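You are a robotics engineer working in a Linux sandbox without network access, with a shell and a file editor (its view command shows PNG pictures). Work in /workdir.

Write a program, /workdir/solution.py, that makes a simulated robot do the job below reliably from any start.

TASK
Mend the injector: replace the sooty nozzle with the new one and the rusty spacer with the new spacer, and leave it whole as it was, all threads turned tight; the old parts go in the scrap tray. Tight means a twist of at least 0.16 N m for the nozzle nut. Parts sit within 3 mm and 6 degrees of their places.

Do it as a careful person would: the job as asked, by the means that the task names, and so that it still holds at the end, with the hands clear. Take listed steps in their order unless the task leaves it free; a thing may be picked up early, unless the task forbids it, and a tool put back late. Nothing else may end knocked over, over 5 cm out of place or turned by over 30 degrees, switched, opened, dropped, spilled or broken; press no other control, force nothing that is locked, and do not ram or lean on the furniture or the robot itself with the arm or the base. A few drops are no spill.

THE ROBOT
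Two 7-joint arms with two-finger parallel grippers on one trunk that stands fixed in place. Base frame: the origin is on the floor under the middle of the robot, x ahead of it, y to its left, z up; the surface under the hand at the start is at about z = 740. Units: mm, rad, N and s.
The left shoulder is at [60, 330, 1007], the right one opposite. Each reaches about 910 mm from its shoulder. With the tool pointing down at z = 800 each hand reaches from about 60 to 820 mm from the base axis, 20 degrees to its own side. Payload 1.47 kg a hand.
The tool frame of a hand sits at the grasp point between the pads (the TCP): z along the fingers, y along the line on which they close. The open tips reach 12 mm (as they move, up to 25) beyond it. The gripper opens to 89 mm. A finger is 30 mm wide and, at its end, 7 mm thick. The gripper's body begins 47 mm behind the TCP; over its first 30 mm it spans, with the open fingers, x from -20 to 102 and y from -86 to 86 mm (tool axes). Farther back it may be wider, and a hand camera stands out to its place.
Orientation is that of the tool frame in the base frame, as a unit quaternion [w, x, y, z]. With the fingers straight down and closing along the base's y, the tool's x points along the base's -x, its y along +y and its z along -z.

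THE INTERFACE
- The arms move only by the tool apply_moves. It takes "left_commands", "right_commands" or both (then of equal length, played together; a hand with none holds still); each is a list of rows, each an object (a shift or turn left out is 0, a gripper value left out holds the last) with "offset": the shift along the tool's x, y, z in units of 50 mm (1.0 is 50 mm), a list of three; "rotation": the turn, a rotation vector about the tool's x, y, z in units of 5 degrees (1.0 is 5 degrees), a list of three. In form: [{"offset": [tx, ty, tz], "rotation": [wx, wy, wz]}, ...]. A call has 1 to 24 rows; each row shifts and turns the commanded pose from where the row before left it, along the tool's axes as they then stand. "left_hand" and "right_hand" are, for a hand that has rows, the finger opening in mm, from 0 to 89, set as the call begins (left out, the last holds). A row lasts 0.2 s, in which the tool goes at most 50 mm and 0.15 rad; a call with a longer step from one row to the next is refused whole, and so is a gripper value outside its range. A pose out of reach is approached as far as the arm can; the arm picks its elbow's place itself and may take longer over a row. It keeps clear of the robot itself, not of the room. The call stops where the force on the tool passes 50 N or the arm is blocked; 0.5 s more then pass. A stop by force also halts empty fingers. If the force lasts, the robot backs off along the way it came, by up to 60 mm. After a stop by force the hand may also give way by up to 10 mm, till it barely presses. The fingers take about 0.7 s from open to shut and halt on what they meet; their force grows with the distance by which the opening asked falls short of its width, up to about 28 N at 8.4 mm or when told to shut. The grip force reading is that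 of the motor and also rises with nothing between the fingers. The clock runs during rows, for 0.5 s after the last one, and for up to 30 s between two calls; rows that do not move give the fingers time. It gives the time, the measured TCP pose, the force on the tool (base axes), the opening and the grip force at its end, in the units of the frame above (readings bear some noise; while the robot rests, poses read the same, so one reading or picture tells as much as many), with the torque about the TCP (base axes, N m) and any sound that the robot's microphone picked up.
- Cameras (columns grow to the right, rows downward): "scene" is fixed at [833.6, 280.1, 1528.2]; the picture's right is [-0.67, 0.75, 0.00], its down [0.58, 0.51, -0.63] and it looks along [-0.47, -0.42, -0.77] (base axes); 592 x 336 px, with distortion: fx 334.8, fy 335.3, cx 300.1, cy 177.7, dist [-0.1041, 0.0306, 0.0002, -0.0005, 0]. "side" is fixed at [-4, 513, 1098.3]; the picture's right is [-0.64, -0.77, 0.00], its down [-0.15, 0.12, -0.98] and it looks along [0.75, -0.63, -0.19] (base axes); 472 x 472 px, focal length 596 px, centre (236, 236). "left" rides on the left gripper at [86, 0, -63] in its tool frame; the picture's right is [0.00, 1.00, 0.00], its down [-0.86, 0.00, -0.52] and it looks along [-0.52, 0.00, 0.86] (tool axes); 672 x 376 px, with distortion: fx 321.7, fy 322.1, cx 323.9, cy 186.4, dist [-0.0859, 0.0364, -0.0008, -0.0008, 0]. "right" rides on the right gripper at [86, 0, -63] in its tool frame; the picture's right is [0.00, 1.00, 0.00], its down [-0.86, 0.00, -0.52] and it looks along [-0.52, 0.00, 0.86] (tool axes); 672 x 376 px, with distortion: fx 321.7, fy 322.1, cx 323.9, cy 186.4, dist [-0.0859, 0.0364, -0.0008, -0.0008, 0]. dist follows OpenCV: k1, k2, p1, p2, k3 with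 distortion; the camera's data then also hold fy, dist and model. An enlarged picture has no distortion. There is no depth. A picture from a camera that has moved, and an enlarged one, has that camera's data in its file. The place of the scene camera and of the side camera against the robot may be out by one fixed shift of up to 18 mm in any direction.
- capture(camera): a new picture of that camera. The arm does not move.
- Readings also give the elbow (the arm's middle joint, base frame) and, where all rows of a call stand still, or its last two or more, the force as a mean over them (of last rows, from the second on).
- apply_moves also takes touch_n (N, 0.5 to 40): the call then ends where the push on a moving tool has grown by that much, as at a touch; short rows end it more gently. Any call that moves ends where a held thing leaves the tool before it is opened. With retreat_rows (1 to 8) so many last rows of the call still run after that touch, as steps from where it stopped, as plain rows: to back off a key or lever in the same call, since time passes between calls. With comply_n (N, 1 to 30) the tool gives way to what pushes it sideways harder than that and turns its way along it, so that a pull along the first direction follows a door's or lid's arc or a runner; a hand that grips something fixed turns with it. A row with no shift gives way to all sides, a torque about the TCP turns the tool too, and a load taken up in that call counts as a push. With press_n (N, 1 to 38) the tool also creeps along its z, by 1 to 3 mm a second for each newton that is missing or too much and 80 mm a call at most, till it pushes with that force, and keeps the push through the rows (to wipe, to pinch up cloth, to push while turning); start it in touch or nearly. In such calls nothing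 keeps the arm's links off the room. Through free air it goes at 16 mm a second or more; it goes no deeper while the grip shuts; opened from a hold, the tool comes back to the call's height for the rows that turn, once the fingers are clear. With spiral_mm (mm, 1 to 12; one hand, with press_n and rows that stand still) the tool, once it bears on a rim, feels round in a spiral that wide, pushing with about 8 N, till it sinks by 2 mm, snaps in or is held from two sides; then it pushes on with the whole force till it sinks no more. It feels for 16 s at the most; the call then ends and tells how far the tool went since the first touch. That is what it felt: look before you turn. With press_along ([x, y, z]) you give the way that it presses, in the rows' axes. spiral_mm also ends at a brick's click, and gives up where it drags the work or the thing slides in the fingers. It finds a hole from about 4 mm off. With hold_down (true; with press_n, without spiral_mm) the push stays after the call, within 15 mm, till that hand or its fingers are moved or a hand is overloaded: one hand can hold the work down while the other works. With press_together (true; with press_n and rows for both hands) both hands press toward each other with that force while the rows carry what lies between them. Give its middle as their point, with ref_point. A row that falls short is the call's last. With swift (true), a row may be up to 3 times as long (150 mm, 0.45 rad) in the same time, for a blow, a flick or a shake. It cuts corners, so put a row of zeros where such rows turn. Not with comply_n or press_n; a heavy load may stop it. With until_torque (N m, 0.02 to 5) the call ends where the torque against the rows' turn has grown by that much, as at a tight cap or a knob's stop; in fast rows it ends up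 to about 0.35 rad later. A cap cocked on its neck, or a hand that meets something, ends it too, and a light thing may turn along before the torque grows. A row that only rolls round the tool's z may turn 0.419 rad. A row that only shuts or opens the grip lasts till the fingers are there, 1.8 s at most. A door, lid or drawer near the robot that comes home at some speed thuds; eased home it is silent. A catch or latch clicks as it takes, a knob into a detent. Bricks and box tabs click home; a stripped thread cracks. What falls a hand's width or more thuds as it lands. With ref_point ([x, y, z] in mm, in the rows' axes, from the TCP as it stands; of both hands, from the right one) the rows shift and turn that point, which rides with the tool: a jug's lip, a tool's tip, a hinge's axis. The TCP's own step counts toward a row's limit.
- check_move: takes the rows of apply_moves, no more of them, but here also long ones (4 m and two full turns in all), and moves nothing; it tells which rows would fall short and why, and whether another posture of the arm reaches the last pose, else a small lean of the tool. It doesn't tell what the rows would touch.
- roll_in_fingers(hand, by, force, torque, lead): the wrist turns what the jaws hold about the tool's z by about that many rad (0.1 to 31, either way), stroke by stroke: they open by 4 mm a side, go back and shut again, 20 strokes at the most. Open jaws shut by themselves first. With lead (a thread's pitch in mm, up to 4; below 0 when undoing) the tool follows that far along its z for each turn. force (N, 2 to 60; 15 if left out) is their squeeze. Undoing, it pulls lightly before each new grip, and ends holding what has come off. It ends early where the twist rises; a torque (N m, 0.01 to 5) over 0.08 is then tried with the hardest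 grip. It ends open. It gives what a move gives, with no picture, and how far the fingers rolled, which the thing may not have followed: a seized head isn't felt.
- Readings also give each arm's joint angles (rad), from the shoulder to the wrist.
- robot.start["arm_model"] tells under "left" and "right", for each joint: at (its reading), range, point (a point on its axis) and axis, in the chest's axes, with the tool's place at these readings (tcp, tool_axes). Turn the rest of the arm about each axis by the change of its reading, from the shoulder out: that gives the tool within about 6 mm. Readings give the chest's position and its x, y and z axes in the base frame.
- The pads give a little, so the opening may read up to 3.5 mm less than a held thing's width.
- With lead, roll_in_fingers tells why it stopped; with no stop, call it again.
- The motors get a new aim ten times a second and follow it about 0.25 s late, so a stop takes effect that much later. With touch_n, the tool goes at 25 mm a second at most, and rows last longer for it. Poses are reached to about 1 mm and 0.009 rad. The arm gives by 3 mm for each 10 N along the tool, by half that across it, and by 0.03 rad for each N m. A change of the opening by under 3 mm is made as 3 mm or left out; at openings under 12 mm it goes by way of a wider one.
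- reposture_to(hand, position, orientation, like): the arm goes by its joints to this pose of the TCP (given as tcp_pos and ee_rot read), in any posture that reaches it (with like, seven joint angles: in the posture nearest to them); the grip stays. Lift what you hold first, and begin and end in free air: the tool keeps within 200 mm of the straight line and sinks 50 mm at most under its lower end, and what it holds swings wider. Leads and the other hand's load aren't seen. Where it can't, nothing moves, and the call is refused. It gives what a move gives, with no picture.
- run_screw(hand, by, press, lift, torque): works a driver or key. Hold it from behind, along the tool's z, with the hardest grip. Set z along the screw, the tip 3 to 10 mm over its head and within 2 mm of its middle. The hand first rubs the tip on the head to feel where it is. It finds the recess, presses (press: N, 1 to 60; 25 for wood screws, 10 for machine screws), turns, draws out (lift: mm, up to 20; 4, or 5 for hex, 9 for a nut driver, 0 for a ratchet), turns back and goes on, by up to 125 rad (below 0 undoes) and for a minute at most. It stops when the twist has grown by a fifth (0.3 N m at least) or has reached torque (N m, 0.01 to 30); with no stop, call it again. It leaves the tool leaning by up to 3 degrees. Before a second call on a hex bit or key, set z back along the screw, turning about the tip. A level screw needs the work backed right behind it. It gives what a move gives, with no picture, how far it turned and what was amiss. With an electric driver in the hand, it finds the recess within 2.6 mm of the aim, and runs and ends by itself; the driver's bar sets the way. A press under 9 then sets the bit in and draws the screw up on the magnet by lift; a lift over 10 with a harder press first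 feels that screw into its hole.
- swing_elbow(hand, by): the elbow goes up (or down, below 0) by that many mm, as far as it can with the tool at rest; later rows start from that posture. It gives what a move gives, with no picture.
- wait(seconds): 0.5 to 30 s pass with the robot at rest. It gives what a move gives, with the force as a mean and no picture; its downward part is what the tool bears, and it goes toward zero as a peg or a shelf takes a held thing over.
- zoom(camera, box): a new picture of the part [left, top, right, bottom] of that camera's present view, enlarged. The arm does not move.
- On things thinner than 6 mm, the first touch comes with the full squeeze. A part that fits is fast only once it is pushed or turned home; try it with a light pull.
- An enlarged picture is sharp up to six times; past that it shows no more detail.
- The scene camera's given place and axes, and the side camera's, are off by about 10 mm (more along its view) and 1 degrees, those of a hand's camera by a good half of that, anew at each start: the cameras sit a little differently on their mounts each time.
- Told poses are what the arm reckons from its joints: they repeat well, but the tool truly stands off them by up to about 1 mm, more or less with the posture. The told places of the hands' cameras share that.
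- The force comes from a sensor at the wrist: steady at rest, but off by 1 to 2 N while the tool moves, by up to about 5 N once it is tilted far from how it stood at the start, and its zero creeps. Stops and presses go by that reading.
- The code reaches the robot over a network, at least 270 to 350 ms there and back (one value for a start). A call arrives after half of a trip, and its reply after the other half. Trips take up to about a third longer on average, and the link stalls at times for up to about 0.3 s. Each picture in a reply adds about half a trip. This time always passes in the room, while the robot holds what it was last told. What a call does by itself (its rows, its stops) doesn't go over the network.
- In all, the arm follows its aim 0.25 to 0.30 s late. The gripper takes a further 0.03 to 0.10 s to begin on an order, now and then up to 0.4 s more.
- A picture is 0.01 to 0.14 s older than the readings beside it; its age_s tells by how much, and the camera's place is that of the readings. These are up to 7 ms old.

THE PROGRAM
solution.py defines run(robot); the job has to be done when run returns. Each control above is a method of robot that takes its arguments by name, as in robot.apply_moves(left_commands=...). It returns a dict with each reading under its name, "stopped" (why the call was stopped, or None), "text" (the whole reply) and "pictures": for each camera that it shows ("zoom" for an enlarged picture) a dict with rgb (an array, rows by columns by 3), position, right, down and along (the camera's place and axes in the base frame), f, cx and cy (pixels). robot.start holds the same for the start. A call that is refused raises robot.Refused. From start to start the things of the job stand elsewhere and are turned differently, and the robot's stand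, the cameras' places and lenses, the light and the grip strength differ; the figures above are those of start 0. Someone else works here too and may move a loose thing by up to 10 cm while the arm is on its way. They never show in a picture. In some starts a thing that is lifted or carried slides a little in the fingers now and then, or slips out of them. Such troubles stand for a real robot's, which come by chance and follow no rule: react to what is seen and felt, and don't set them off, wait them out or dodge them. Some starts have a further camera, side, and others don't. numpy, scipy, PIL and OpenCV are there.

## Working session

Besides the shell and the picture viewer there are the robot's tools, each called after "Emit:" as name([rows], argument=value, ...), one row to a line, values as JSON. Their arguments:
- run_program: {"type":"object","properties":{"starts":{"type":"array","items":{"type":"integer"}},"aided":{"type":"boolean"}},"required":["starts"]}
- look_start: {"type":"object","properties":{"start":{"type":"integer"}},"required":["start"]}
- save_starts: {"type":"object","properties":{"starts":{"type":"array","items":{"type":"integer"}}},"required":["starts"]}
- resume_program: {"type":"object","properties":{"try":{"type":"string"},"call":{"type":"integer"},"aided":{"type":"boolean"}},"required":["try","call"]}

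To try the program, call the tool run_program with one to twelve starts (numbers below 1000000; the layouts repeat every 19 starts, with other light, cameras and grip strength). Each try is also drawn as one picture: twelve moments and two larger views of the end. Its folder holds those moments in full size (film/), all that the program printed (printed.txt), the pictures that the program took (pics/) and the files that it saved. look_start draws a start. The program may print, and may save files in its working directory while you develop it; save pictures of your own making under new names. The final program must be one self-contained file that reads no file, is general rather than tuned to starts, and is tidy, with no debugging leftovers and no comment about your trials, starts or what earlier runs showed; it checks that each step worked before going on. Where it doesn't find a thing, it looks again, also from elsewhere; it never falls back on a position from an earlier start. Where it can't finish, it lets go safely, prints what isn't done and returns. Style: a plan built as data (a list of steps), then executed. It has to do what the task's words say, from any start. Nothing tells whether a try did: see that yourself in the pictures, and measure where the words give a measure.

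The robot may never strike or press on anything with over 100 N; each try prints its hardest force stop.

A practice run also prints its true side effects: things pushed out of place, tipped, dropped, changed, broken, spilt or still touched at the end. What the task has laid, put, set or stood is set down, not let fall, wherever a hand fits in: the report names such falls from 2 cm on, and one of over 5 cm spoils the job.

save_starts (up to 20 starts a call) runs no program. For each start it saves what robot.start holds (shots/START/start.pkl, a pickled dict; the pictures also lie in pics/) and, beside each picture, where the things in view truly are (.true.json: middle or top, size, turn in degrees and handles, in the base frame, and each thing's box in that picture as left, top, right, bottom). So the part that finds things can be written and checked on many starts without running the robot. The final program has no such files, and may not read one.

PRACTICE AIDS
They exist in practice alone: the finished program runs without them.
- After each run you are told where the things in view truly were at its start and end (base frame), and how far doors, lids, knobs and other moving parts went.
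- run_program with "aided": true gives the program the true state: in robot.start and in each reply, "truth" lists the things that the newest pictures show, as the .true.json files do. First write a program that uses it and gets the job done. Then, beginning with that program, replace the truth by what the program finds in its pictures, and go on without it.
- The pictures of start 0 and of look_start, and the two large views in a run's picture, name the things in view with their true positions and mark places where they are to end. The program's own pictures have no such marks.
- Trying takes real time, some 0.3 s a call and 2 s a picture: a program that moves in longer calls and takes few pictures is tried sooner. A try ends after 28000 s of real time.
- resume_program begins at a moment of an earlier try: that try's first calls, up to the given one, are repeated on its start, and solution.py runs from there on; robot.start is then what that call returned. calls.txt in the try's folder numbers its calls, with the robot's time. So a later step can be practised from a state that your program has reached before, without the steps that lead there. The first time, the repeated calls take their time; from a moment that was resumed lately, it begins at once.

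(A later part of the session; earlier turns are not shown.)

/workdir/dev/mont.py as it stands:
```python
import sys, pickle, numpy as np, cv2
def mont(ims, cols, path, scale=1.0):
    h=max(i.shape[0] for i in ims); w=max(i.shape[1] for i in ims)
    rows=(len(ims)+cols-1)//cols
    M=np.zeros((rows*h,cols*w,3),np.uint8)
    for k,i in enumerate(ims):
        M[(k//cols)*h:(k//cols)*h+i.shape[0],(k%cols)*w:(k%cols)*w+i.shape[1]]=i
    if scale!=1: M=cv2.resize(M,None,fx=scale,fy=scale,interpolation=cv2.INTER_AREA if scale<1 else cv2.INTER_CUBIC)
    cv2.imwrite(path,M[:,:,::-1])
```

Emit:
run_program(starts=[1,2,4,5,6,9], aided=true)

```text
start 1: the program ran to its end; ended at 1530 s after 694 calls; force stops 0; side effects: in old nozzle was dropped, not set down; picture: runs/019_start1/film.png
truly, at the start (base frame, mm): new spacer middle [464.0, -81.0, 746.0], turned -3.0 degrees; new nozzle middle [523.0, 173.0, 767.0], turned 27.0 degrees; nozzle nut middle [575.0, -30.0, 849.0], turned -90.0 degrees; sooty nozzle middle [575.0, -30.0, 874.0], turned -90.0 degrees; scrap tray top [605.0, -250.0, 744.0], turned -90.0 degrees; scrap tray middle [605.0, -250.0, 755.0], turned -90.0 degrees
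truly, at the end (base frame, mm): new spacer middle [575.0, -30.0, 841.0], turned 5.0 degrees; new nozzle middle [575.0, -30.0, 874.0], turned 110.0 degrees; nozzle nut middle [575.0, -30.0, 849.0], turned -80.0 degrees; sooty nozzle middle [624.0, -245.0, 771.0], turned -115.0 degrees; rusty spacer middle [574.0, -248.0, 750.0], turned -15.0 degrees; scrap tray top [605.0, -250.0, 744.0], turned -90.0 degrees; scrap tray middle [605.0, -250.0, 755.0], turned -90.0 degrees; exhaust rocker middle [499.0, 396.0, 747.0], turned 2.0 degrees; exhaust rocker middle [501.0, 325.0, 747.0], turned -6.0 degrees; spacer spring middle [480.0, 465.0, 750.0], turned -90.0 degrees
scrap: the sooty nozzle slipped out of the fingers
TEST DROP rusty spacer at [  -2. -129.   51.]
scrap: the rusty spacer slipped out of the fingers (test)
scrap: the rusty spacer slipped out of the fingers
TEST DROP new spacer at [-59. -28.  77.]
fit: the new spacer slipped out of the fingers (test)
TEST DROP new nozzle at [-18.  72.  66.]
fit: the new nozzle slipped out of the fingers (test)
fit: the new nozzle was not found
fit: the new nozzle is no longer as it was seen
The injector is mended and the old parts are in the scrap tray.

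start 2: the program ran to its end; ended at 1059 s after 402 calls; force stops 0; side effects: none; picture: runs/019_start2/film.png
truly, at the start (base frame, mm): new spacer middle [533.0, 142.0, 746.0], turned 90.0 degrees; new nozzle middle [296.0, 152.0, 767.0], turned 21.0 degrees; nozzle nut middle [425.0, -30.0, 849.0], turned -90.0 degrees; sooty nozzle middle [425.0, -30.0, 874.0], turned -90.0 degrees; scrap tray top [455.0, -250.0, 744.0], turned -90.0 degrees; scrap tray middle [455.0, -250.0, 755.0], turned -90.0 degrees; exhaust rocker middle [351.0, 325.0, 747.0], turned -6.0 degrees; shaft pedestal middle [461.0, 331.0, 749.0], turned -96.0 degrees
truly, at the end (base frame, mm): new spacer middle [425.0, -30.0, 841.0], turned 98.0 degrees; new nozzle middle [425.0, -30.0, 874.0], turned -27.0 degrees; nozzle nut middle [425.0, -30.0, 849.0], turned 61.0 degrees; sooty nozzle middle [489.0, -251.0, 771.0], turned -125.0 degrees; rusty spacer middle [424.0, -251.0, 750.0], turned -124.0 degrees; scrap tray top [455.0, -250.0, 744.0], turned -90.0 degrees; scrap tray middle [455.0, -250.0, 755.0], turned -90.0 degrees; exhaust rocker middle [349.0, 396.0, 747.0], turned 2.0 degrees; exhaust rocker middle [351.0, 325.0, 747.0], turned -6.0 degrees; spacer spring middle [330.0, 465.0, 750.0], turned -90.0 degrees; shaft pedestal middle [461.0, 331.0, 749.0], turned -96.0 degrees; exhaust rocker middle [464.0, 416.0, 747.0], turned 7.0 degrees; end collar middle [330.0, 540.0, 744.0], turned -90.0 degrees
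TEST DROP nut at [  1.  10. 181.]
take_nut_off: the nut slipped out of the fingers (test)
TEST DROP new spacer at [33. 52. 88.]
fit: the new spacer slipped out of the fingers (test)
fit: the new spacer is no longer as it was seen
TEST DROP nut at [ 28. 113.  49.]
fit: the nut slipped out of the fingers (test)
The injector is mended and the old parts are in the scrap tray.

start 4: the program ran to its end; ended at 3150 s after 1901 calls; force stops 0; side effects: none; picture: runs/019_start4/film.png
truly, at the start (base frame, mm): new spacer middle [376.0, 83.0, 746.0], turned 9.0 degrees; new nozzle middle [439.0, -96.0, 767.0], turned 153.0 degrees; nozzle nut middle [375.0, -30.0, 849.0], turned -90.0 degrees; sooty nozzle middle [375.0, -30.0, 874.0], turned -90.0 degrees; scrap tray top [514.0, 57.0, 744.0], turned -82.0 degrees; scrap tray middle [514.0, 57.0, 755.0], turned -82.0 degrees; shaft pedestal middle [411.0, 331.0, 749.0], turned -96.0 degrees; exhaust rocker middle [301.0, 325.0, 747.0], turned -6.0 degrees
truly, at the end (base frame, mm): new spacer middle [375.0, -30.0, 841.0], turned -1.0 degrees; new nozzle middle [537.0, -166.0, 752.0], turned 54.0 degrees; nozzle nut middle [399.0, -162.0, 765.0], turned 103.0 degrees; sooty nozzle middle [546.0, 63.0, 771.0], turned -125.0 degrees; rusty spacer middle [484.0, 54.0, 750.0], turned -126.0 degrees; scrap tray top [514.0, 57.0, 744.0], turned -82.0 degrees; exhaust rocker middle [301.0, 325.0, 747.0], turned -6.0 degrees; exhaust rocker middle [299.0, 396.0, 747.0], turned 2.0 degrees; spacer spring middle [280.0, 465.0, 750.0], turned -90.0 degrees; shaft pedestal middle [411.0, 331.0, 749.0], turned -96.0 degrees; exhaust rocker middle [414.0, 416.0, 747.0], turned 7.0 degrees;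 end collar middle [280.0, 540.0, 744.0], turned -90.0 degrees; shaft nut middle [500.0, 340.0, 747.0], turned 90.0 degrees
TEST DROP nut at [  27. -130.   21.]
take_nut_off: the nut slipped out of the fingers (test)
TEST DROP new nozzle at [ 48. -50.  83.]
fit: the new nozzle slipped out of the fingers (test)
fit: the new nozzle is no longer as it was seen
fit: the new nozzle was not found
fit: the new nozzle was not found
fit: the new nozzle was not found
fit: the new nozzle was not found
fit: the new nozzle was not found
fit: the new nozzle was not found
fit: the new nozzle was not found
fit: the new nozzle was not found
fit: the new nozzle was not found
fit: the new nozzle was not found
Not done: the new nozzle fitted; the nut put on; the nut tightened; the sooty nozzle still in the tray; the rusty spacer still in the tray

start 5: the program ran to its end; ended at 1143 s after 491 calls; force stops 0; side effects: none; picture: runs/019_start5/film.png
truly, at the start (base frame, mm): new spacer middle [278.0, 187.0, 746.0], turned 136.0 degrees; new nozzle middle [435.0, -102.0, 767.0], turned 63.0 degrees; nozzle nut middle [375.0, -30.0, 849.0], turned -90.0 degrees; sooty nozzle middle [375.0, -30.0, 874.0], turned -90.0 degrees; scrap tray top [405.0, -250.0, 744.0], turned -90.0 degrees; scrap tray middle [405.0, -250.0, 755.0], turned -90.0 degrees; shaft pedestal middle [411.0, 331.0, 749.0], turned -96.0 degrees; exhaust rocker middle [301.0, 325.0, 747.0], turned -6.0 degrees
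truly, at the end (base frame, mm): new spacer middle [375.0, -30.0, 841.0], turned 116.0 degrees; new nozzle middle [375.0, -30.0, 874.0], turned 145.0 degrees; nozzle nut middle [408.0, 196.0, 757.0], turned 56.0 degrees; sooty nozzle middle [426.0, -222.0, 771.0], turned -116.0 degrees; rusty spacer middle [374.0, -248.0, 750.0], turned -27.0 degrees; scrap tray top [405.0, -250.0, 744.0], turned -90.0 degrees; exhaust rocker middle [301.0, 325.0, 747.0], turned -6.0 degrees; exhaust rocker middle [299.0, 396.0, 747.0], turned 2.0 degrees; scrap tray middle [405.0, -250.0, 755.0], turned -90.0 degrees; spacer spring middle [280.0, 465.0, 750.0], turned -90.0 degrees; shaft pedestal middle [411.0, 331.0, 749.0], turned -96.0 degrees; exhaust rocker middle [414.0, 416.0, 747.0], turned 7.0 degrees; end collar middle [280.0, 540.0, 744.0], turned -90.0 degrees; shaft nut middle [500.0, 340.0, 747.0], turned 90.0 degrees; leaflet middle [648.0, -60.0, 873.0], turned -87.0 degrees
TEST DROP nut at [44. 69. 75.]
take_nut_off: the nut slipped out of the fingers (test)
TEST DROP sooty nozzle at [  50. -176.   49.]
scrap: the sooty nozzle slipped out of the fingers (test)
TEST DROP rusty spacer at [  -1. -135.   50.]
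scrap: the rusty spacer slipped out of the fingers (test)
scrap: the fingers did not close on the rusty spacer
fit: the nut is no longer as it was seen
fit: the nut is no longer as it was seen
fit: the nut is no longer as it was seen
fit: the nut is no longer as it was seen
fit: the nut is no longer as it was seen
fit: the nut is no longer as it was seen
fit: reposture_to was refused: it found no way there; nothing moved
fit: the nut is no longer as it was seen
fit: the nut is no longer as it was seen
fit: the nut is no longer as it was seen
fit: reposture_to was refused: it found no way there; nothing moved
fit: reposture_to was refused: it found no way there; nothing moved
Not done: the nut put on; the nut tightened; the sooty nozzle still in the tray; the rusty spacer still in the tray

start 6: the program ran to its end; ended at 2368 s after 1344 calls; force stops 0; side effects: none; picture: runs/019_start6/film.png
truly, at the start (base frame, mm): new spacer middle [585.0, 135.0, 746.0], turned -66.0 degrees; new nozzle middle [513.0, 51.0, 767.0], turned 90.0 degrees; nozzle nut middle [475.0, -130.0, 849.0], turned -90.0 degrees; sooty nozzle middle [475.0, -130.0, 874.0], turned -90.0 degrees; scrap tray top [505.0, -350.0, 744.0], turned -90.0 degrees; exhaust rocker middle [401.0, 225.0, 747.0], turned -6.0 degrees; shaft pedestal middle [511.0, 231.0, 749.0], turned -96.0 degrees; exhaust rocker middle [399.0, 296.0, 747.0], turned 2.0 degrees; shaft nut middle [600.0, 240.0, 747.0], turned 90.0 degrees; exhaust rocker middle [514.0, 316.0, 747.0], turned 7.0 degrees; spacer spring middle [380.0, 365.0, 750.0], turned -90.0 degrees
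truly, at the end (base frame, mm): new spacer middle [475.0, -130.0, 841.0], turned 1.0 degrees; new nozzle middle [559.0, 11.0, 752.0], turned 173.0 degrees; nozzle nut middle [582.0, -22.0, 765.0], turned 164.0 degrees; sooty nozzle middle [539.0, -352.0, 771.0], turned -116.0 degrees; rusty spacer middle [473.0, -352.0, 750.0], turned -15.0 degrees; scrap tray top [505.0, -350.0, 744.0], turned -90.0 degrees; spacer spring middle [380.0, 365.0, 750.0], turned -90.0 degrees; scrap tray middle [505.0, -350.0, 755.0], turned -90.0 degrees; exhaust rocker middle [399.0, 296.0, 747.0], turned 2.0 degrees; end collar middle [380.0, 440.0, 744.0], turned -90.0 degrees; exhaust rocker middle [401.0, 225.0, 747.0], turned -6.0 degrees; exhaust rocker middle [514.0, 316.0, 747.0], turned 7.0 degrees
TEST DROP rusty spacer at [   0. -111.   49.]
scrap: the rusty spacer slipped out of the fingers (test)
scrap: the fingers did not close on the rusty spacer
TEST DROP new spacer at [ 57. 138.  44.]
fit: the new spacer slipped out of the fingers (test)
TEST DROP new nozzle at [  4.  23. 134.]
fit: the new nozzle slipped out of the fingers (test)
fit: the new nozzle was not found
fit: the new nozzle was not found
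fit: the new nozzle is no longer as it was seen
fit: the new nozzle was not found
fit: the new nozzle was not found
fit: the new nozzle was not found
fit: the new nozzle was not found
fit: the new nozzle was not found
fit: the hand met something over the new nozzle
fit: the new nozzle is no longer as it was seen
fit: the new nozzle was not found
Not done: the new nozzle fitted; the nut put on; the nut tightened; the sooty nozzle still in the tray; the rusty spacer still in the tray

start 9: the program ran to its end; ended at 1734 s after 899 calls; force stops 0; side effects: in nut on the floor; picture: runs/019_start9/film.png
truly, at the start (base frame, mm): new spacer middle [534.0, 27.0, 746.0], turned 170.0 degrees; new nozzle middle [286.0, -85.0, 767.0], turned 139.0 degrees; nozzle nut middle [375.0, -30.0, 849.0], turned -90.0 degrees; sooty nozzle middle [375.0, -30.0, 874.0], turned -90.0 degrees; scrap tray top [405.0, -250.0, 744.0], turned -90.0 degrees; scrap tray middle [405.0, -250.0, 755.0], turned -90.0 degrees
truly, at the end (base frame, mm): new spacer middle [375.0, -30.0, 841.0], turned 178.0 degrees; new nozzle middle [375.0, -30.0, 874.0], turned 8.0 degrees; nozzle nut middle [648.0, 443.0, 18.0], turned 105.0 degrees; sooty nozzle middle [429.0, -220.0, 771.0], turned -125.0 degrees; rusty spacer middle [373.0, -249.0, 750.0], turned -136.0 degrees; scrap tray top [405.0, -250.0, 744.0], turned -90.0 degrees; exhaust rocker middle [301.0, 325.0, 747.0], turned -6.0 degrees; exhaust rocker middle [299.0, 396.0, 747.0], turned 2.0 degrees; scrap tray middle [405.0, -250.0, 755.0], turned -90.0 degrees; spacer spring middle [280.0, 465.0, 750.0], turned -90.0 degrees; shaft pedestal middle [411.0, 331.0, 749.0], turned -96.0 degrees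; exhaust rocker middle [414.0, 416.0, 747.0], turned 7.0 degrees; end collar middle [280.0, 540.0, 744.0], turned -90.0 degrees; shaft nut middle [500.0, 340.0, 747.0], turned 90.0 degrees
TEST DROP sooty nozzle at [  51. -183.   49.]
scrap: the sooty nozzle slipped out of the fingers (test)
TEST DROP new nozzle at [-74. -45.  53.]
fit: the new nozzle slipped out of the fingers (test)
TEST DROP nut at [56. 92. 78.]
fit: the nut slipped out of the fingers (test)
fit: the nut was not found
fit: the nut was not found
fit: the nut was not found
fit: the nut was not found
fit: the nut was not found
fit: the nut was not found
fit: the nut was not found
fit: the nut was not found
fit: the nut was not found
fit: the nut was not found
fit: the nut was not found
Not done: the nut put on; the nut tightened; the sooty nozzle still in the tray; the rusty spacer still in the tray
```

```bash
cd /workdir; cat dev/lg.sh; cat dev/sh.py; grep -n "TEST DROP\|STEP\|TRUE" runs/019_start4/dev.txt | head -40 | cut -c1-220
```

```text
#!/bin/bash
# lg.sh run from to [width]
awk -v a=$2 -v b=$3 '{n=substr($1,2)+0; if(n>=a && n<=b) print}' /workdir/runs/$1/dev.txt | grep -v "free Fit" | sed -e 's/  */ /g' -e "s/'//g" -e 's/ elb / e/' | cut -c1-${4:-170}
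import sys,glob,pickle; sys.path.insert(0,'/workdir/dev')
from mont import *
# usage: sh.py run regex [run regex ...] : overlays whose log line matches
import re
ims=[]
for run,pat in zip(sys.argv[1::2],sys.argv[2::2]):
    lines=[l for l in open(f'/workdir/runs/{run}/dev.txt') if re.match(r'\[\d+ \d+s\]     (fit |chart)',l)]
    fs=sorted(glob.glob(f'/workdir/runs/{run}/shot_*.jpg'))
    all_=[cv2.imread(f)[:,:,::-1] for f in fs]
    all_=[i for i in all_ if i.shape[:2]==(360,360)]
    assert len(all_)==len(lines),(len(all_),len(lines))
    ims+=[i for i,l in zip(all_,lines) if re.search(pat,l)]
print(len(ims)); ims=ims[:42]
c=4 if len(ims)<=12 else 5 if len(ims)<=20 else 6 if len(ims)<=30 else 7
mont(ims,c,'/workdir/view/a.png',min(1,1900/c/360))
1:[0 0s] STEP the injector found
15:[15 19s] STEP the left camera calibrated
57:[54 90s] STEP the right camera calibrated
97:[90 153s] STEP the tray and the new parts found
101:[94 156s]     fit new spacer 0.44 [439.22 -92.65 745.45] [0. 0. 1.] TRUE [376.0, 83.0, 746.0] 0
102:[94 156s]     fit new nozzle 0.77 [438.31 -96.32 766.5 ] [0. 0. 1.] TRUE [439.0, -96.0, 767.0] 0
104:[95 156s]     fit new spacer 0.69 [376.57  81.61 745.45] [0. 0. 1.] TRUE [376.0, 83.0, 746.0] 0
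105:[95 156s]     fit new nozzle 0.20 [377.25  76.67 766.5 ] [0. 0. 1.] TRUE [439.0, -96.0, 767.0] 0
109:[98 162s] STEP the nut taken off
118:[107 178s]     fit on injector: nut 0.72 [374.67 -29.02 848.38] [0. 0. 1.] TRUE [375.0, -30.0, 849.0] 0
137:[121 369s] TEST DROP nut [  27. -130.   21.]
146:[129 383s]     fit on injector: nut 0.25 [373.91 -29.09 848.29] [ 0.01 -0.    1.  ] TRUE [399.0, -162.0, 765.0] 0
152:[134 392s]     fit on injector: nut 0.23 [376.23 -28.2  845.24] [0. 0. 1.] TRUE [399.0, -162.0, 765.0] 0
158:[139 403s]     fit on injector: nut 0.21 [374.34 -29.81 847.93] [0.   0.01 1.  ] TRUE [399.0, -162.0, 765.0] 0
167:[148 417s]     fit nut 0.67 [ 398.42 -162.08  765.  ] [0. 0. 1.] TRUE [399.0, -162.0, 765.0] 0
169:[148 417s] STEP the sooty nozzle scrapped
178:[156 430s]     fit on injector: sooty nozzle 0.56 [373.99 -29.7  873.62] [0. 0. 1.] TRUE [375.0, -30.0, 874.0] 0
201:[176 474s]     fit sooty nozzle 0.63 [546.03  62.35 770.5 ] [0. 0. 1.] TRUE [546.0, 63.0, 771.0] 0
203:[176 474s] STEP the rusty spacer scrapped
210:[183 483s]     fit on injector: rusty spacer 0.63 [373.94 -29.64 840.84] [0. 0. 1.] TRUE [375.0, -30.0, 841.0] 0
234:[204 527s]     fit rusty spacer 0.70 [483.19  53.68 749.45] [0. 0. 1.] TRUE [484.0, 54.0, 750.0] 0
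236:[204 527s] STEP the new spacer fitted
239:[207 531s]     fit new spacer 0.67 [375.79  82.73 745.45] [0. 0. 1.] TRUE [376.0, 83.0, 746.0] 0
240:[207 531s]     fit new nozzle 0.23 [376.21  84.31 766.5 ] [0. 0. 1.] TRUE [439.0, -96.0, 767.0] 0
247:[212 545s]     fit new spacer 0.66 [375.35  82.86 745.45] [0. 0. 1.] TRUE [376.0, 83.0, 746.0] 0
248:[212 545s]     fit new nozzle 0.13 [378.14  87.08 766.5 ] [0. 0. 1.] TRUE [439.0, -96.0, 767.0] 0
274:[231 584s]     fit on injector: new spacer 0.62 [374.38 -30.11 839.98] [0. 0. 1.] TRUE [375.0, -30.0, 841.0] 0
277:[231 584s] STEP the new nozzle fitted
282:[236 591s]     fit new spacer 0.45 [435.51 -94.61 751.5 ] [-0.7  -0.71  0.  ] TRUE [375.0, -30.0, 841.0] 0
283:[236 591s]     fit new nozzle 0.62 [437.39 -96.11 766.5 ] [0. 0. 1.] TRUE [439.0, -96.0, 767.0] 0
290:[241 604s]     fit new spacer 0.30 [432.31 -95.68 751.5 ] [-0.18 -0.98  0.  ] TRUE [375.0, -30.0, 841.0] 0
291:[241 604s]     fit new nozzle 0.55 [437.49 -96.21 766.5 ] [0. 0. 1.] TRUE [439.0, -96.0, 767.0] 0
300:[247 618s] TEST DROP new nozzle [ 48. -50.  83.]
307:[254 630s]     fit new spacer 0.38 [399.35 -78.61 751.5 ] [ 0. -1.  0.] TRUE [375.0, -30.0, 841.0] 0
308:[254 630s]     fit new nozzle 0.32 [387.29 -76.18 751.5 ] [-1.   -0.01  0.  ] TRUE [501.0, -81.0, 752.0] 90
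312:[258 635s]     fit new spacer 0.40 [548.83  66.68 749.45] [0. 0. 1.] TRUE [375.0, -30.0, 841.0] 0
313:[258 635s]     fit new nozzle 0.30 [553.69  75.47 755.5 ] [0.49 0.87 0.  ] TRUE [501.0, -81.0, 752.0] 90
314:[259 635s]     fit new spacer 0.47 [548.3   65.66 752.57] [-0.05 -0.07  1.  ] TRUE [375.0, -30.0, 841.0] 0
315:[259 635s]     fit new nozzle 0.75 [546.24  61.89 770.5 ] [0. 0. 1.] TRUE [501.0, -81.0, 752.0] 90
317:[260 635s]     fit new spacer 0.52 [479.55 -81.09 751.5 ] [-1.    0.01  0.  ] TRUE [375.0, -30.0, 841.0] 0
```

```bash
cd /workdir; cat dev/devtools.py; cat dev/offline.py; cat dev/ov.py
```

```text
import os, pickle, time, traceback
np.set_printoptions(precision=2,suppress=True,linewidth=200)
class DEV: lines=[]; n=0; shots=0; t=0; robot=None; truth={}; meta=[]; echo=0; h='right'
def note(*a,level=1):
    s=' '.join(str(x) for x in a); DEV.lines.append('[%d %.0fs] %s'%(DEV.n,DEV.t,s))
    with open('dev.txt','a') as f: f.write(DEV.lines[-1]+'\n')
    if level<=DEV.echo: print(DEV.lines[-1])
def shot(tag,view,shape=None,fit=None):
    DEV.shots+=1
    if shape is None: im=view
    else:
        P=shape.middle(fit); out=360; u,v=view.project(P); w=(shape.height/2+26)*view.scale(P); k=out/2/w
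        M=np.array([[k,0,out/2-u*k],[0,k,out/2-v*k]])
        im=cv2.warpAffine((255*(view.picture['rgb']/255.)**0.7).astype(np.uint8),M,(out,out),flags=cv2.INTER_LINEAR)
        for a,b in view.outline(shape,fit)[1]*k+M[:,2]: cv2.circle(im,(int(np.clip(a,-999,999)*8),int(np.clip(b,-999,999)*8)),6,(0,255,0),-1,cv2.LINE_AA,3)
        cv2.putText(im,'%d %s'%(DEV.n,tag),(3,14),0,0.42,(255,255,0),1); cv2.putText(im,'%.2f'%fit.score,(3,34),0,0.6,(0,255,255),2)
        tr=[t for n,t in DEV.truth.items() if n in tag or ('nut' in tag and n=='nozzle nut')]
        note('    fit',tag,'%.2f'%fit.score,P,fit.axis,('TRUE %s %s'%(tr[0]['centre'],tr[0]['tilt'])) if tr else '',level=2)
        DEV.meta.append(dict(n=DEV.n,tag=tag,eye=view.eye,axes=view.axes,wood=view.wood,fit=tuple(fit)))
    cv2.imwrite('shot_%03d.jpg'%DEV.shots,np.ascontiguousarray(im[:,:,::-1]))
class Logged:
    def __init__(s,robot): s.robot=robot; s.start=robot.start; s.Refused=robot.Refused; DEV.robot=s
    def __getattr__(s,name):
        def f(**kw):
            r=getattr(s.robot,name)(**kw); DEV.n+=1; DEV.t=r.get('time',DEV.t)
            for t in r.get('truth',[]):
                if 'centre' in t: DEV.truth[t['name']]=t
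            if name!='zoom':
                h=kw.get('hand') or ('left' if 'left_commands' in kw else 'right' if 'right_commands' in kw else DEV.h); DEV.h=h
                extra=[l[:260] for l in r['text'].split('\n') if not l.startswith(('left_','right_','time','chest','right joints','left joints','stops so far','hardest press'))]
                k={a:b for a,b in kw.items() if not a.endswith('commands') and a not in('like','orientation','hand','position')}
                note('        ',h[0],name[:5],k,r[h+'_tcp_pos'],'F',r[h+'_contact_force'],'o',r[h+'_opening'],'elb',r[h+'_elbow'][1],extra,level=3)
                if any('leant' in e or 'blocked' in e or 'crack' in e for e in extra): print('!!!',DEV.lines[-1])
            return r
        return f
    def finish(s): pickle.dump(DEV.meta,open('meta.pkl','wb'))
import sys,pickle,numpy as np,types
sys.path.insert(0,'/workdir/dev')
src=open('/workdir/dev/core.py').read()
src='\n'.join(l for l in src.split('\n') if not l.rstrip().endswith('#dev'))
C=types.ModuleType('C'); exec(src,C.__dict__)
np.set_printoptions(precision=2,suppress=True,linewidth=200)
class R: pass
def arms(s=0):
    r=R(); r.start=pickle.load(open(f'/workdir/shots/{s}/start.pkl','rb'))
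    return C.Arm(r,'right'),C.Arm(r,'left')
import glob,json,cv2
def metas(run):
    """meta entries of a run, each with a loader of its View"""
    d=f'/workdir/runs/{run}'
    zooms=[int(l.split()[0]) for l in open(d+'/calls.txt') if l.split()[-1]=='zoom']
    files=sorted(glob.glob(d+'/pics/*_zoom.png'),key=lambda f:int(f.split('/')[-1].split('_')[0]))
    assert len(zooms)==len(files),(len(zooms),len(files))
    fm=dict(zip(zooms,files)); out=pickle.load(open(d+'/meta.pkl','rb'))
    for m in out: m['file']=fm[m['n']]; m['run']=run
    return out
def view_of(m):
    j=json.load(open(m['file'][:-3]+'json'))
    j=j.get('camera',j) if isinstance(j.get('camera',j),dict) else j
    pic={k:np.array(v) if isinstance(v,list) else v for k,v in j.items()}
    pic['rgb']=np.ascontiguousarray(cv2.imread(m['file'])[:,:,::-1])
    v=C.View(pic,np.zeros(6),m['wood']); v.eye,v.axes=m['eye'],m['axes']; return v
def overlay(view,shape,fit,out=700,margin=10):
    P=shape.middle(fit); u,v=view.project(P); w=(max(shape.height/2,shape.radius)+margin)*view.scale(P); k=out/2/w
    M=np.array([[k,0,out/2-u*k],[0,k,out/2-v*k]])
    im=cv2.warpAffine((255*(view.picture['rgb']/255.)**0.7).astype(np.uint8),M,(out,out),flags=cv2.INTER_CUBIC)
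    for a,b in view.outline(shape,fit)[1]*k+M[:,2]: cv2.circle(im,(int(np.clip(a,-999,1999)*8),int(np.clip(b,-999,1999)*8)),10,(0,255,0),-1,cv2.LINE_AA,3)
    return im
# usage: ov.py size run n,n,n [run n,n ...] : enlarged overlays of the fits at those calls (best per call)
from offline import *
from mont import mont
size=int(sys.argv[1]); ims=[]
for run,ns in zip(sys.argv[2::2],sys.argv[3::2]):
    ms=metas(run); log=open(f'/workdir/runs/{run}/dev.txt').read()
    for n in ns.split(','):
        n,_,k=n.partition(':'); n=int(n)
        m=max((m for m in ms if m['n']==n),key=lambda m:m['fit'][0]); fit=C.Fit(*m['fit'])
        k=k or ('U' if 'nut' in m['tag'] else 'S' if 'spacer' in m['tag'] else 'N' if 'nozzle' in m['tag'] else 'U')
        im=overlay(view_of(m),dict(U=C.NUT,S=C.SPACER,N=C.NOZZLE)[k],fit,size,30)
        cv2.putText(im,'%d %s %.2f'%(n,m['tag'],fit.score),(3,20),0,0.6,(255,255,0),2); ims.append(im)
mont(ims,min(len(ims),1900//size),'/workdir/view/a.png',1)
```

```bash
cd /workdir; dev/lg.sh 019_start4 247 360 170 | grep -v "new spacer" | head -110
```

```text
[247 618s] r apply {touch_n: 10} [422.0, -80.4, 847.7] F [0.1, 0.1, -1.3] o 23.2 e-298.9 []
[247 618s] TEST DROP new nozzle [ 48. -50. 83.]
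[248 620s] r apply {right_hand: np.float64(32.0)} [407.9, -64.8, 872.0] F [0.3, -0.4, -0.1] o 32.0 e-298.0 []
[249 623s] r wait {seconds: 2} [407.7, -65.1, 871.6] F [0.6, -0.1, 0.1] o 32.0 e-298.0 []
[250 625s] r apply {} [407.2, -64.7, 889.7] F [0.2, -0.1, -0.2] o 32.0 e-297.9 []
[251 627s] r apply {} [407.3, -65.6, 999.4] F [0.4, -0.1, -0.3] o 32.0 e-302.0 []
[252 628s] r apply {right_hand: 60} [407.4, -65.4, 999.4] F [0.4, -0.1, -0.4] o 60.0 e-301.9 []
[253 630s] r repos {} [422.4, -80.6, 1001.4] F [0.5, 0.2, 0.1] o 60.0 e-299.9 []
[254 630s] fit new nozzle 0.32 [387.29 -76.18 751.5 ] [-1. -0.01 0. ] TRUE [501.0, -81.0, 752.0] 90
[255 633s] r apply {right_hand: 0} [422.3, -80.6, 1001.3] F [0.3, 0.3, 0.2] o 0.0 e-299.9 []
[256 635s] r repos {} [376.9, -180.5, 1040.5] F [1.4, 0.1, 1.1] o 0.0 e-309.1 []
[257 635s] tray [514.44 57.57 743.5 ] (148.18959045410156, 117.95647430419922) 8.207512855529785
[258 635s] fit new nozzle 0.30 [553.69 75.47 755.5 ] [0.49 0.87 0. ] TRUE [501.0, -81.0, 752.0] 90
[259 635s] fit new nozzle 0.75 [546.24 61.89 770.5 ] [0. 0. 1.] TRUE [501.0, -81.0, 752.0] 90
[259 635s] colour brass 0.00 steel 0.33 soot 0.40 rust 0.00 tray 0.17 [-1.35 0.05 -0.22] p85 -0.70
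[260 635s] fit new nozzle 0.66 [500.77 -81.07 751.5 ] [1. 0. 0.] TRUE [501.0, -81.0, 752.0] 90
[260 635s] colour brass 0.00 steel 0.67 soot 0.00 rust 0.00 tray 0.00 [-0.09 -0.1 -0.18] p85 0.37
[261 635s] fit new nozzle 0.19 [ 398.96 -162.74 766.5 ] [0. 0. 1.] TRUE [501.0, -81.0, 752.0] 90
[262 641s] r repos {} [377.3, -29.6, 1040.8] F [1.5, -0.3, 0.8] o 0.0 e-292.9 []
[263 643s] r repos {} [376.8, 120.1, 1040.9] F [1.3, 0.1, 0.9] o 0.0 e-270.1 []
[265 645s] r apply {right_hand: 60} [376.9, 119.7, 1040.8] F [1.2, 0.0, 0.8] o 60.0 e-271.0 []
[266 648s] r repos {} [439.2, 19.2, 1021.5] F [1.0, 0.1, 0.3] o 60.0 e-292.0 []
[267 650s] r repos {} [500.7, -81.1, 1001.6] F [0.3, -0.5, 0.1] o 60.0 e-289.8 []
[268 650s] fit new nozzle 0.43 [500.76 -80.7 751.5 ] [1. 0. 0.] TRUE [501.0, -81.0, 752.0] 90
[268 650s] colour brass 0.00 steel 0.69 soot 0.01 rust 0.00 tray 0.00 [-0.14 -0.11 -0.18] p85 0.59
[268 650s] grip new nozzle [495.55 -80.72 770.34] [ 0.53 -0.52 0. 0. ] room 30
[269 652s] r repos {} [494.8, -80.7, 1001.7] F [0.1, -0.1, -0.3] o 60.0 e-290.9 []
[270 654s] r repos {} [495.9, -80.8, 1001.4] F [-1.0, 0.4, 0.0] o 60.0 e-244.1 []
[271 655s] r apply {right_hand: np.float64(38.76066766858817)} [495.7, -80.5, 1001.4] F [-0.9, 0.5, -0.5] o 39.2 e-243.0 []
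[272 661s] r apply {touch_n: 5} [494.3, -80.8, 882.7] F [-1.2, 0.3, -0.3] o 39.2 e-236.0 []
[273 665s] r apply {touch_n: 5} [493.3, -80.6, 799.6] F [-1.0, 0.3, -0.4] o 39.2 e-225.0 []
[274 665s] fit new nozzle 0.10 [468.89 -76.91 754.01] [-0. 1. -0.] TRUE [537.0, -166.0, 752.0] 90
[275 669s] r wait {seconds: 2} [493.5, -80.3, 799.3] F [-1.1, 0.4, -0.3] o 39.2 e-225.0 []
[276 670s] r apply {} [493.2, -80.5, 818.7] F [-0.9, 0.4, -0.4] o 39.2 e-228.0 []
[277 673s] r apply {} [492.9, -80.5, 1000.4] F [-1.1, 0.5, -0.9] o 39.2 e-246.9 []
[278 675s] r apply {right_hand: 60} [493.0, -80.4, 1000.7] F [-0.9, 0.8, -0.5] o 60.0 e-246.9 []
[279 676s] r repos {} [493.3, -80.2, 1000.5] F [0.3, 0.1, -0.2] o 60.0 e-290.0 []
[280 678s] r repos {} [501.0, -81.0, 1001.8] F [0.2, -0.1, -0.1] o 60.0 e-287.9 []
[281 678s] fit new nozzle 0.01 [455.5 -68.37 751.5 ] [0.97 0.25 0. ] TRUE [537.0, -166.0, 752.0] 90
[282 681s] r apply {right_hand: 0} [500.9, -81.1, 1001.7] F [0.1, 0.2, 0.0] o 0.0 e-287.9 []
[283 682s] r repos {} [438.7, -130.2, 1021.1] F [0.7, 0.1, 0.2] o 0.0 e-308.2 []
[284 684s] r repos {} [376.8, -179.8, 1041.0] F [1.4, 0.4, 0.9] o 0.0 e-309.9 []
[285 684s] tray [514.52 57.65 743.5 ] (148.3285675048828, 117.92255401611328) 8.235860824584961
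[286 684s] fit new nozzle 0.30 [553.96 75.71 755.5 ] [0.49 0.87 0. ] TRUE [537.0, -166.0, 752.0] 90
[287 684s] fit new nozzle 0.61 [ 536.08 -165.76 751.36] [ 0.81 -0.58 -0. ] TRUE [537.0, -166.0, 752.0] 90
[287 684s] colour brass 0.00 steel 0.65 soot 0.00 rust 0.00 tray 0.00 [-0.08 -0.1 -0.17] p85 0.17
[288 684s] fit new nozzle 0.74 [546.42 62.14 770.5 ] [0. 0. 1.] TRUE [537.0, -166.0, 752.0] 90
[288 684s] colour brass 0.00 steel 0.30 soot 0.46 rust 0.00 tray 0.16 [-1.42 0.05 -0.22] p85 -0.77
[289 684s] fit new nozzle 0.19 [ 384.67 -162.57 751.5 ] [1. 0.05 0. ] TRUE [537.0, -166.0, 752.0] 90
[290 690s] r repos {} [377.1, -30.0, 1041.2] F [1.1, 0.1, 0.6] o 0.0 e-292.2 []
[291 692s] r repos {} [377.3, 119.2, 1040.6] F [1.4, 0.2, 0.6] o 0.0 e-270.1 []
[293 695s] r apply {right_hand: 60} [377.7, 119.4, 1040.6] F [1.2, 0.2, 0.9] o 60.0 e-270.1 []
[294 697s] r repos {} [430.4, 24.3, 1027.7] F [1.1, -0.1, 0.7] o 60.0 e-290.0 []
[295 699s] r repos {} [483.2, -71.0, 1014.3] F [0.9, 0.3, 0.2] o 60.0 e-300.1 []
[296 701s] r repos {} [536.3, -165.1, 1001.3] F [0.7, 0.4, -0.2] o 60.0 e-304.0 []
[297 701s] fit new nozzle 0.40 [ 536.18 -165.99 751.5 ] [ 0.83 -0.55 0. ] TRUE [537.0, -166.0, 752.0] 90
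[298 703s] r apply {right_hand: 0} [536.5, -165.6, 1001.5] F [0.1, 0.0, -0.4] o 0.0 e-304.0 []
[299 705s] r repos {} [456.9, -172.6, 1021.4] F [0.8, 0.4, 0.3] o 0.0 e-313.0 []
[300 706s] r repos {} [376.6, -180.1, 1040.2] F [0.9, 0.0, 0.8] o 0.0 e-309.0 []
[301 706s] tray [514.57 57.73 743.5 ] (148.48036193847656, 118.18009948730469) 8.238984107971191
[302 706s] fit new nozzle 0.32 [553.74 75.25 755.5 ] [0.49 0.87 0. ] TRUE [537.0, -166.0, 752.0] 90
[303 706s] fit new nozzle 0.62 [ 536.27 -165.81 751.39] [ 0.81 -0.58 -0. ] TRUE [537.0, -166.0, 752.0] 90
[303 706s] colour brass 0.00 steel 0.65 soot 0.00 rust 0.00 tray 0.00 [-0.05 -0.1 -0.17] p85 0.20
[304 706s] fit new nozzle 0.74 [546.48 62.15 770.5 ] [0. 0. 1.] TRUE [537.0, -166.0, 752.0] 90
[304 706s] colour brass 0.00 steel 0.35 soot 0.38 rust 0.00 tray 0.16 [-1.32 0.05 -0.22] p85 -0.68
[305 706s] fit new nozzle 0.21 [ 399.7 -163.49 766.5 ] [0. 0. 1.] TRUE [537.0, -166.0, 752.0] 90
[306 713s] r repos {} [376.6, -30.9, 1041.0] F [1.3, 0.0, 0.6] o 0.0 e-293.0 []
[307 715s] r repos {} [377.2, 119.2, 1040.7] F [1.4, -0.3, 0.6] o 0.0 e-270.9 []
[309 715s] fit new nozzle 0.39 [ 534.95 -166.65 751.5 ] [ 0.76 -0.65 0. ] TRUE [537.0, -166.0, 752.0] 90
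[309 715s] colour brass 0.00 steel 0.46 soot 0.02 rust 0.00 tray 0.00 [-0.25 -0.05 -0.11] p85 -0.01
[310 715s] fit new nozzle 0.22 [447.29 407.23 751.5 ] [1. 0.01 0. ] TRUE [537.0, -166.0, 752.0] 90
[311 715s] fit new nozzle 0.22 [401.08 330.28 751.5 ] [1. 0.02 0. ] TRUE [537.0, -166.0, 752.0] 90
[311 715s] colour brass 0.00 steel 0.62 soot 0.00 rust 0.00 tray 0.00 [ 0.02 -0.15 -0.23] p85 0.44
[312 715s] fit new nozzle 0.24 [317.27 319.09 751.5 ] [ 1. -0.02 0. ] TRUE [537.0, -166.0, 752.0] 90
[313 715s] fit new nozzle 0.26 [313.72 395.61 751.5 ] [0.97 0.25 0. ] TRUE [537.0, -166.0, 752.0] 90
[314 723s] r repos {} [419.9, 44.3, 1040.8] F [1.2, 0.1, 1.1] o 0.0 e-287.1 []
[315 724s] r repos {} [461.7, -30.3, 1040.7] F [1.2, -0.2, 1.1] o 0.0 e-297.1 []
[317 724s] fit new nozzle 0.65 [546.33 62.13 770.5 ] [0. 0. 1.] TRUE [537.0, -166.0, 752.0] 90
[317 724s] colour brass 0.00 steel 0.37 soot 0.61 rust 0.00 tray 0.07 [-1.05 -0.09 -0.24] p85 -0.81
[318 724s] fit new nozzle 0.39 [ 536.96 -164.15 751.5 ] [ 0.84 -0.55 0. ] TRUE [537.0, -166.0, 752.0] 90
[318 724s] colour brass 0.00 steel 0.64 soot 0.00 rust 0.00 tray 0.00 [-0.1 -0.1 -0.17] p85 0.12
[319 724s] fit new nozzle 0.20 [542.93 78.92 755.5 ] [-0.28 0.96 0. ] TRUE [537.0, -166.0, 752.0] 90
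[320 724s] fit new nozzle 0.41 [420.47 -21.04 753.54] [-0.99 0. 0.14] TRUE [537.0, -166.0, 752.0] 90
[320 724s] colour brass 0.00 steel 0.00 soot 0.02 rust 0.00 tray 0.00 [-0.15 0. -0.02] p85 -0.08
[321 724s] fit new nozzle 0.25 [418.77 341.64 751.5 ] [-0.24 0.97 0. ] TRUE [537.0, -166.0, 752.0] 90
[322 724s] fit new nozzle 0.33 [424.05 -68.17 753.9 ] [ 0.98 0. -0.2 ] TRUE [537.0, -166.0, 752.0] 90
[322 724s] colour brass 0.00 steel 0.89 soot 0.01 rust 0.00 tray 0.00 [-0.25 -0.21 -0.26] p85 0.03
[323 724s] fit new nozzle 0.23 [324.15 310.18 751.5 ] [ 0.96 -0.29 0. ] TRUE [537.0, -166.0, 752.0] 90
[324 733s] r repos {} [301.6, -30.1, 1040.9] F [0.9, -0.1, 0.7] o 0.0 e-293.0 []
[326 733s] fit new nozzle 0.64 [546.41 62.06 770.5 ] [0. 0. 1.] TRUE [537.0, -166.0, 752.0] 90
[326 733s] colour brass 0.00 steel 0.36 soot 0.50 rust 0.00 tray 0.09 [-1.21 -0.02 -0.24] p85 -0.75
[327 733s] fit new nozzle 0.65 [546.35 62.02 770.5 ] [0. 0. 1.] TRUE [537.0, -166.0, 752.0] 90
[327 733s] colour brass 0.00 steel 0.41 soot 0.43 rust 0.00 tray 0.08 [-1.12 -0.02 -0.24] p85 -0.67
[328 733s] fit new nozzle 0.34 [ 536.66 -164.91 751.5 ] [ 0.84 -0.54 0. ] TRUE [537.0, -166.0, 752.0] 90
[328 733s] colour brass 0.00 steel 0.64 soot 0.00 rust 0.00 tray 0.00 [-0.02 -0.1 -0.17] p85 0.07
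[329 733s] fit new nozzle 0.21 [402.58 338.95 751.5 ] [ 0.96 -0.27 0. ] TRUE [537.0, -166.0, 752.0] 90
[330 733s] fit new nozzle 0.23 [323.19 308.54 751.5 ] [-1. -0.05 0. ] TRUE [537.0, -166.0, 752.0] 90
[331 740s] r repos {} [327.3, 120.1, 1040.8] F [0.9, -0.3, 0.3] o 0.0 e-283.1 []
[332 742s] r apply {right_hand: 60} [327.0, 119.9, 1040.7] F [1.3, -0.2, 0.7] o 60.0 e-282.9 []
[333 743s] r repos {} [350.5, 45.1, 1021.6] F [0.5, 0.0, -0.1] o 60.0 e-291.1 []
[334 745s] r repos {} [374.7, -29.7, 1001.5] F [0.1, -0.1, -0.1] o 60.0 e-296.0 []
[335 747s] r apply {} [374.0, -29.8, 949.3] F [0.4, -0.4, 0.2] o 60.0 e-295.0 []
[336 747s] stacked 0.17654335464447485 caught Fit(score=np.float64(0.30073751215826505), foot=array([372.37, -28.58, 835.83]), axis=array([0.34, 0.17, 0.92]))
[336 747s] fit on injector: new nozzle 0.18 [374.48 -28.97 857.71] [0.01 0.04 1. ] TRUE [537.0, -166.0, 752.0] 90
[337 750s] r apply {} [374.5, -29.7, 969.5] F [0.4, -0.6, 0.1] o 60.0 e-296.4 []
[338 751s] r apply {} [374.2, -29.8, 1002.2] F [0.3, -0.3, 0.1] o 60.0 e-297.1 []
[339 754s] r repos {} [374.1, -29.6, 1001.4] F [0.2, -0.1, 0.0] o 60.0 e-293.0 []
[340 756s] r apply {} [373.7, -29.6, 949.2] F [0.0, -0.2, -0.2] o 60.0 e-292.9 []
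[341 756s] stacked 0.1309213629786089 caught Fit(score=np.float64(0.23010073803577522), foot=array([371.6 , -31.05, 825.17]), axis=array([0.1 , 0.08, 0.99]))
[341 756s] fit on injector: new nozzle 0.13 [373.21 -28.26 870.22] [-0.01 0. 1. ] TRUE [537.0, -166.0, 752.0] 90
```

```bash
cd /workdir/dev; python ov.py 470 019_start4 260:N,268:N,287:N,297:N,309:N,318:N,328:N,320:N; grep -n "TEST DROP" ../runs/019_start[156]/dev.txt
```

```text
../runs/019_start1/dev.txt:231:[198 487s] TEST DROP rusty spacer [  -2. -129.   51.]
../runs/019_start1/dev.txt:313:[262 625s] TEST DROP new spacer [-59. -28.  77.]
../runs/019_start1/dev.txt:407:[328 764s] TEST DROP new nozzle [-18.  72.  66.]
../runs/019_start5/dev.txt:143:[123 391s] TEST DROP nut [44. 69. 75.]
../runs/019_start5/dev.txt:229:[198 515s] TEST DROP sooty nozzle [  50. -176.   49.]
../runs/019_start5/dev.txt:261:[225 568s] TEST DROP rusty spacer [  -1. -135.   50.]
../runs/019_start6/dev.txt:225:[186 546s] TEST DROP rusty spacer [   0. -111.   49.]
../runs/019_start6/dev.txt:309:[253 689s] TEST DROP new spacer [ 57. 138.  44.]
../runs/019_start6/dev.txt:384:[307 808s] TEST DROP new nozzle [  4.  23. 134.]
```

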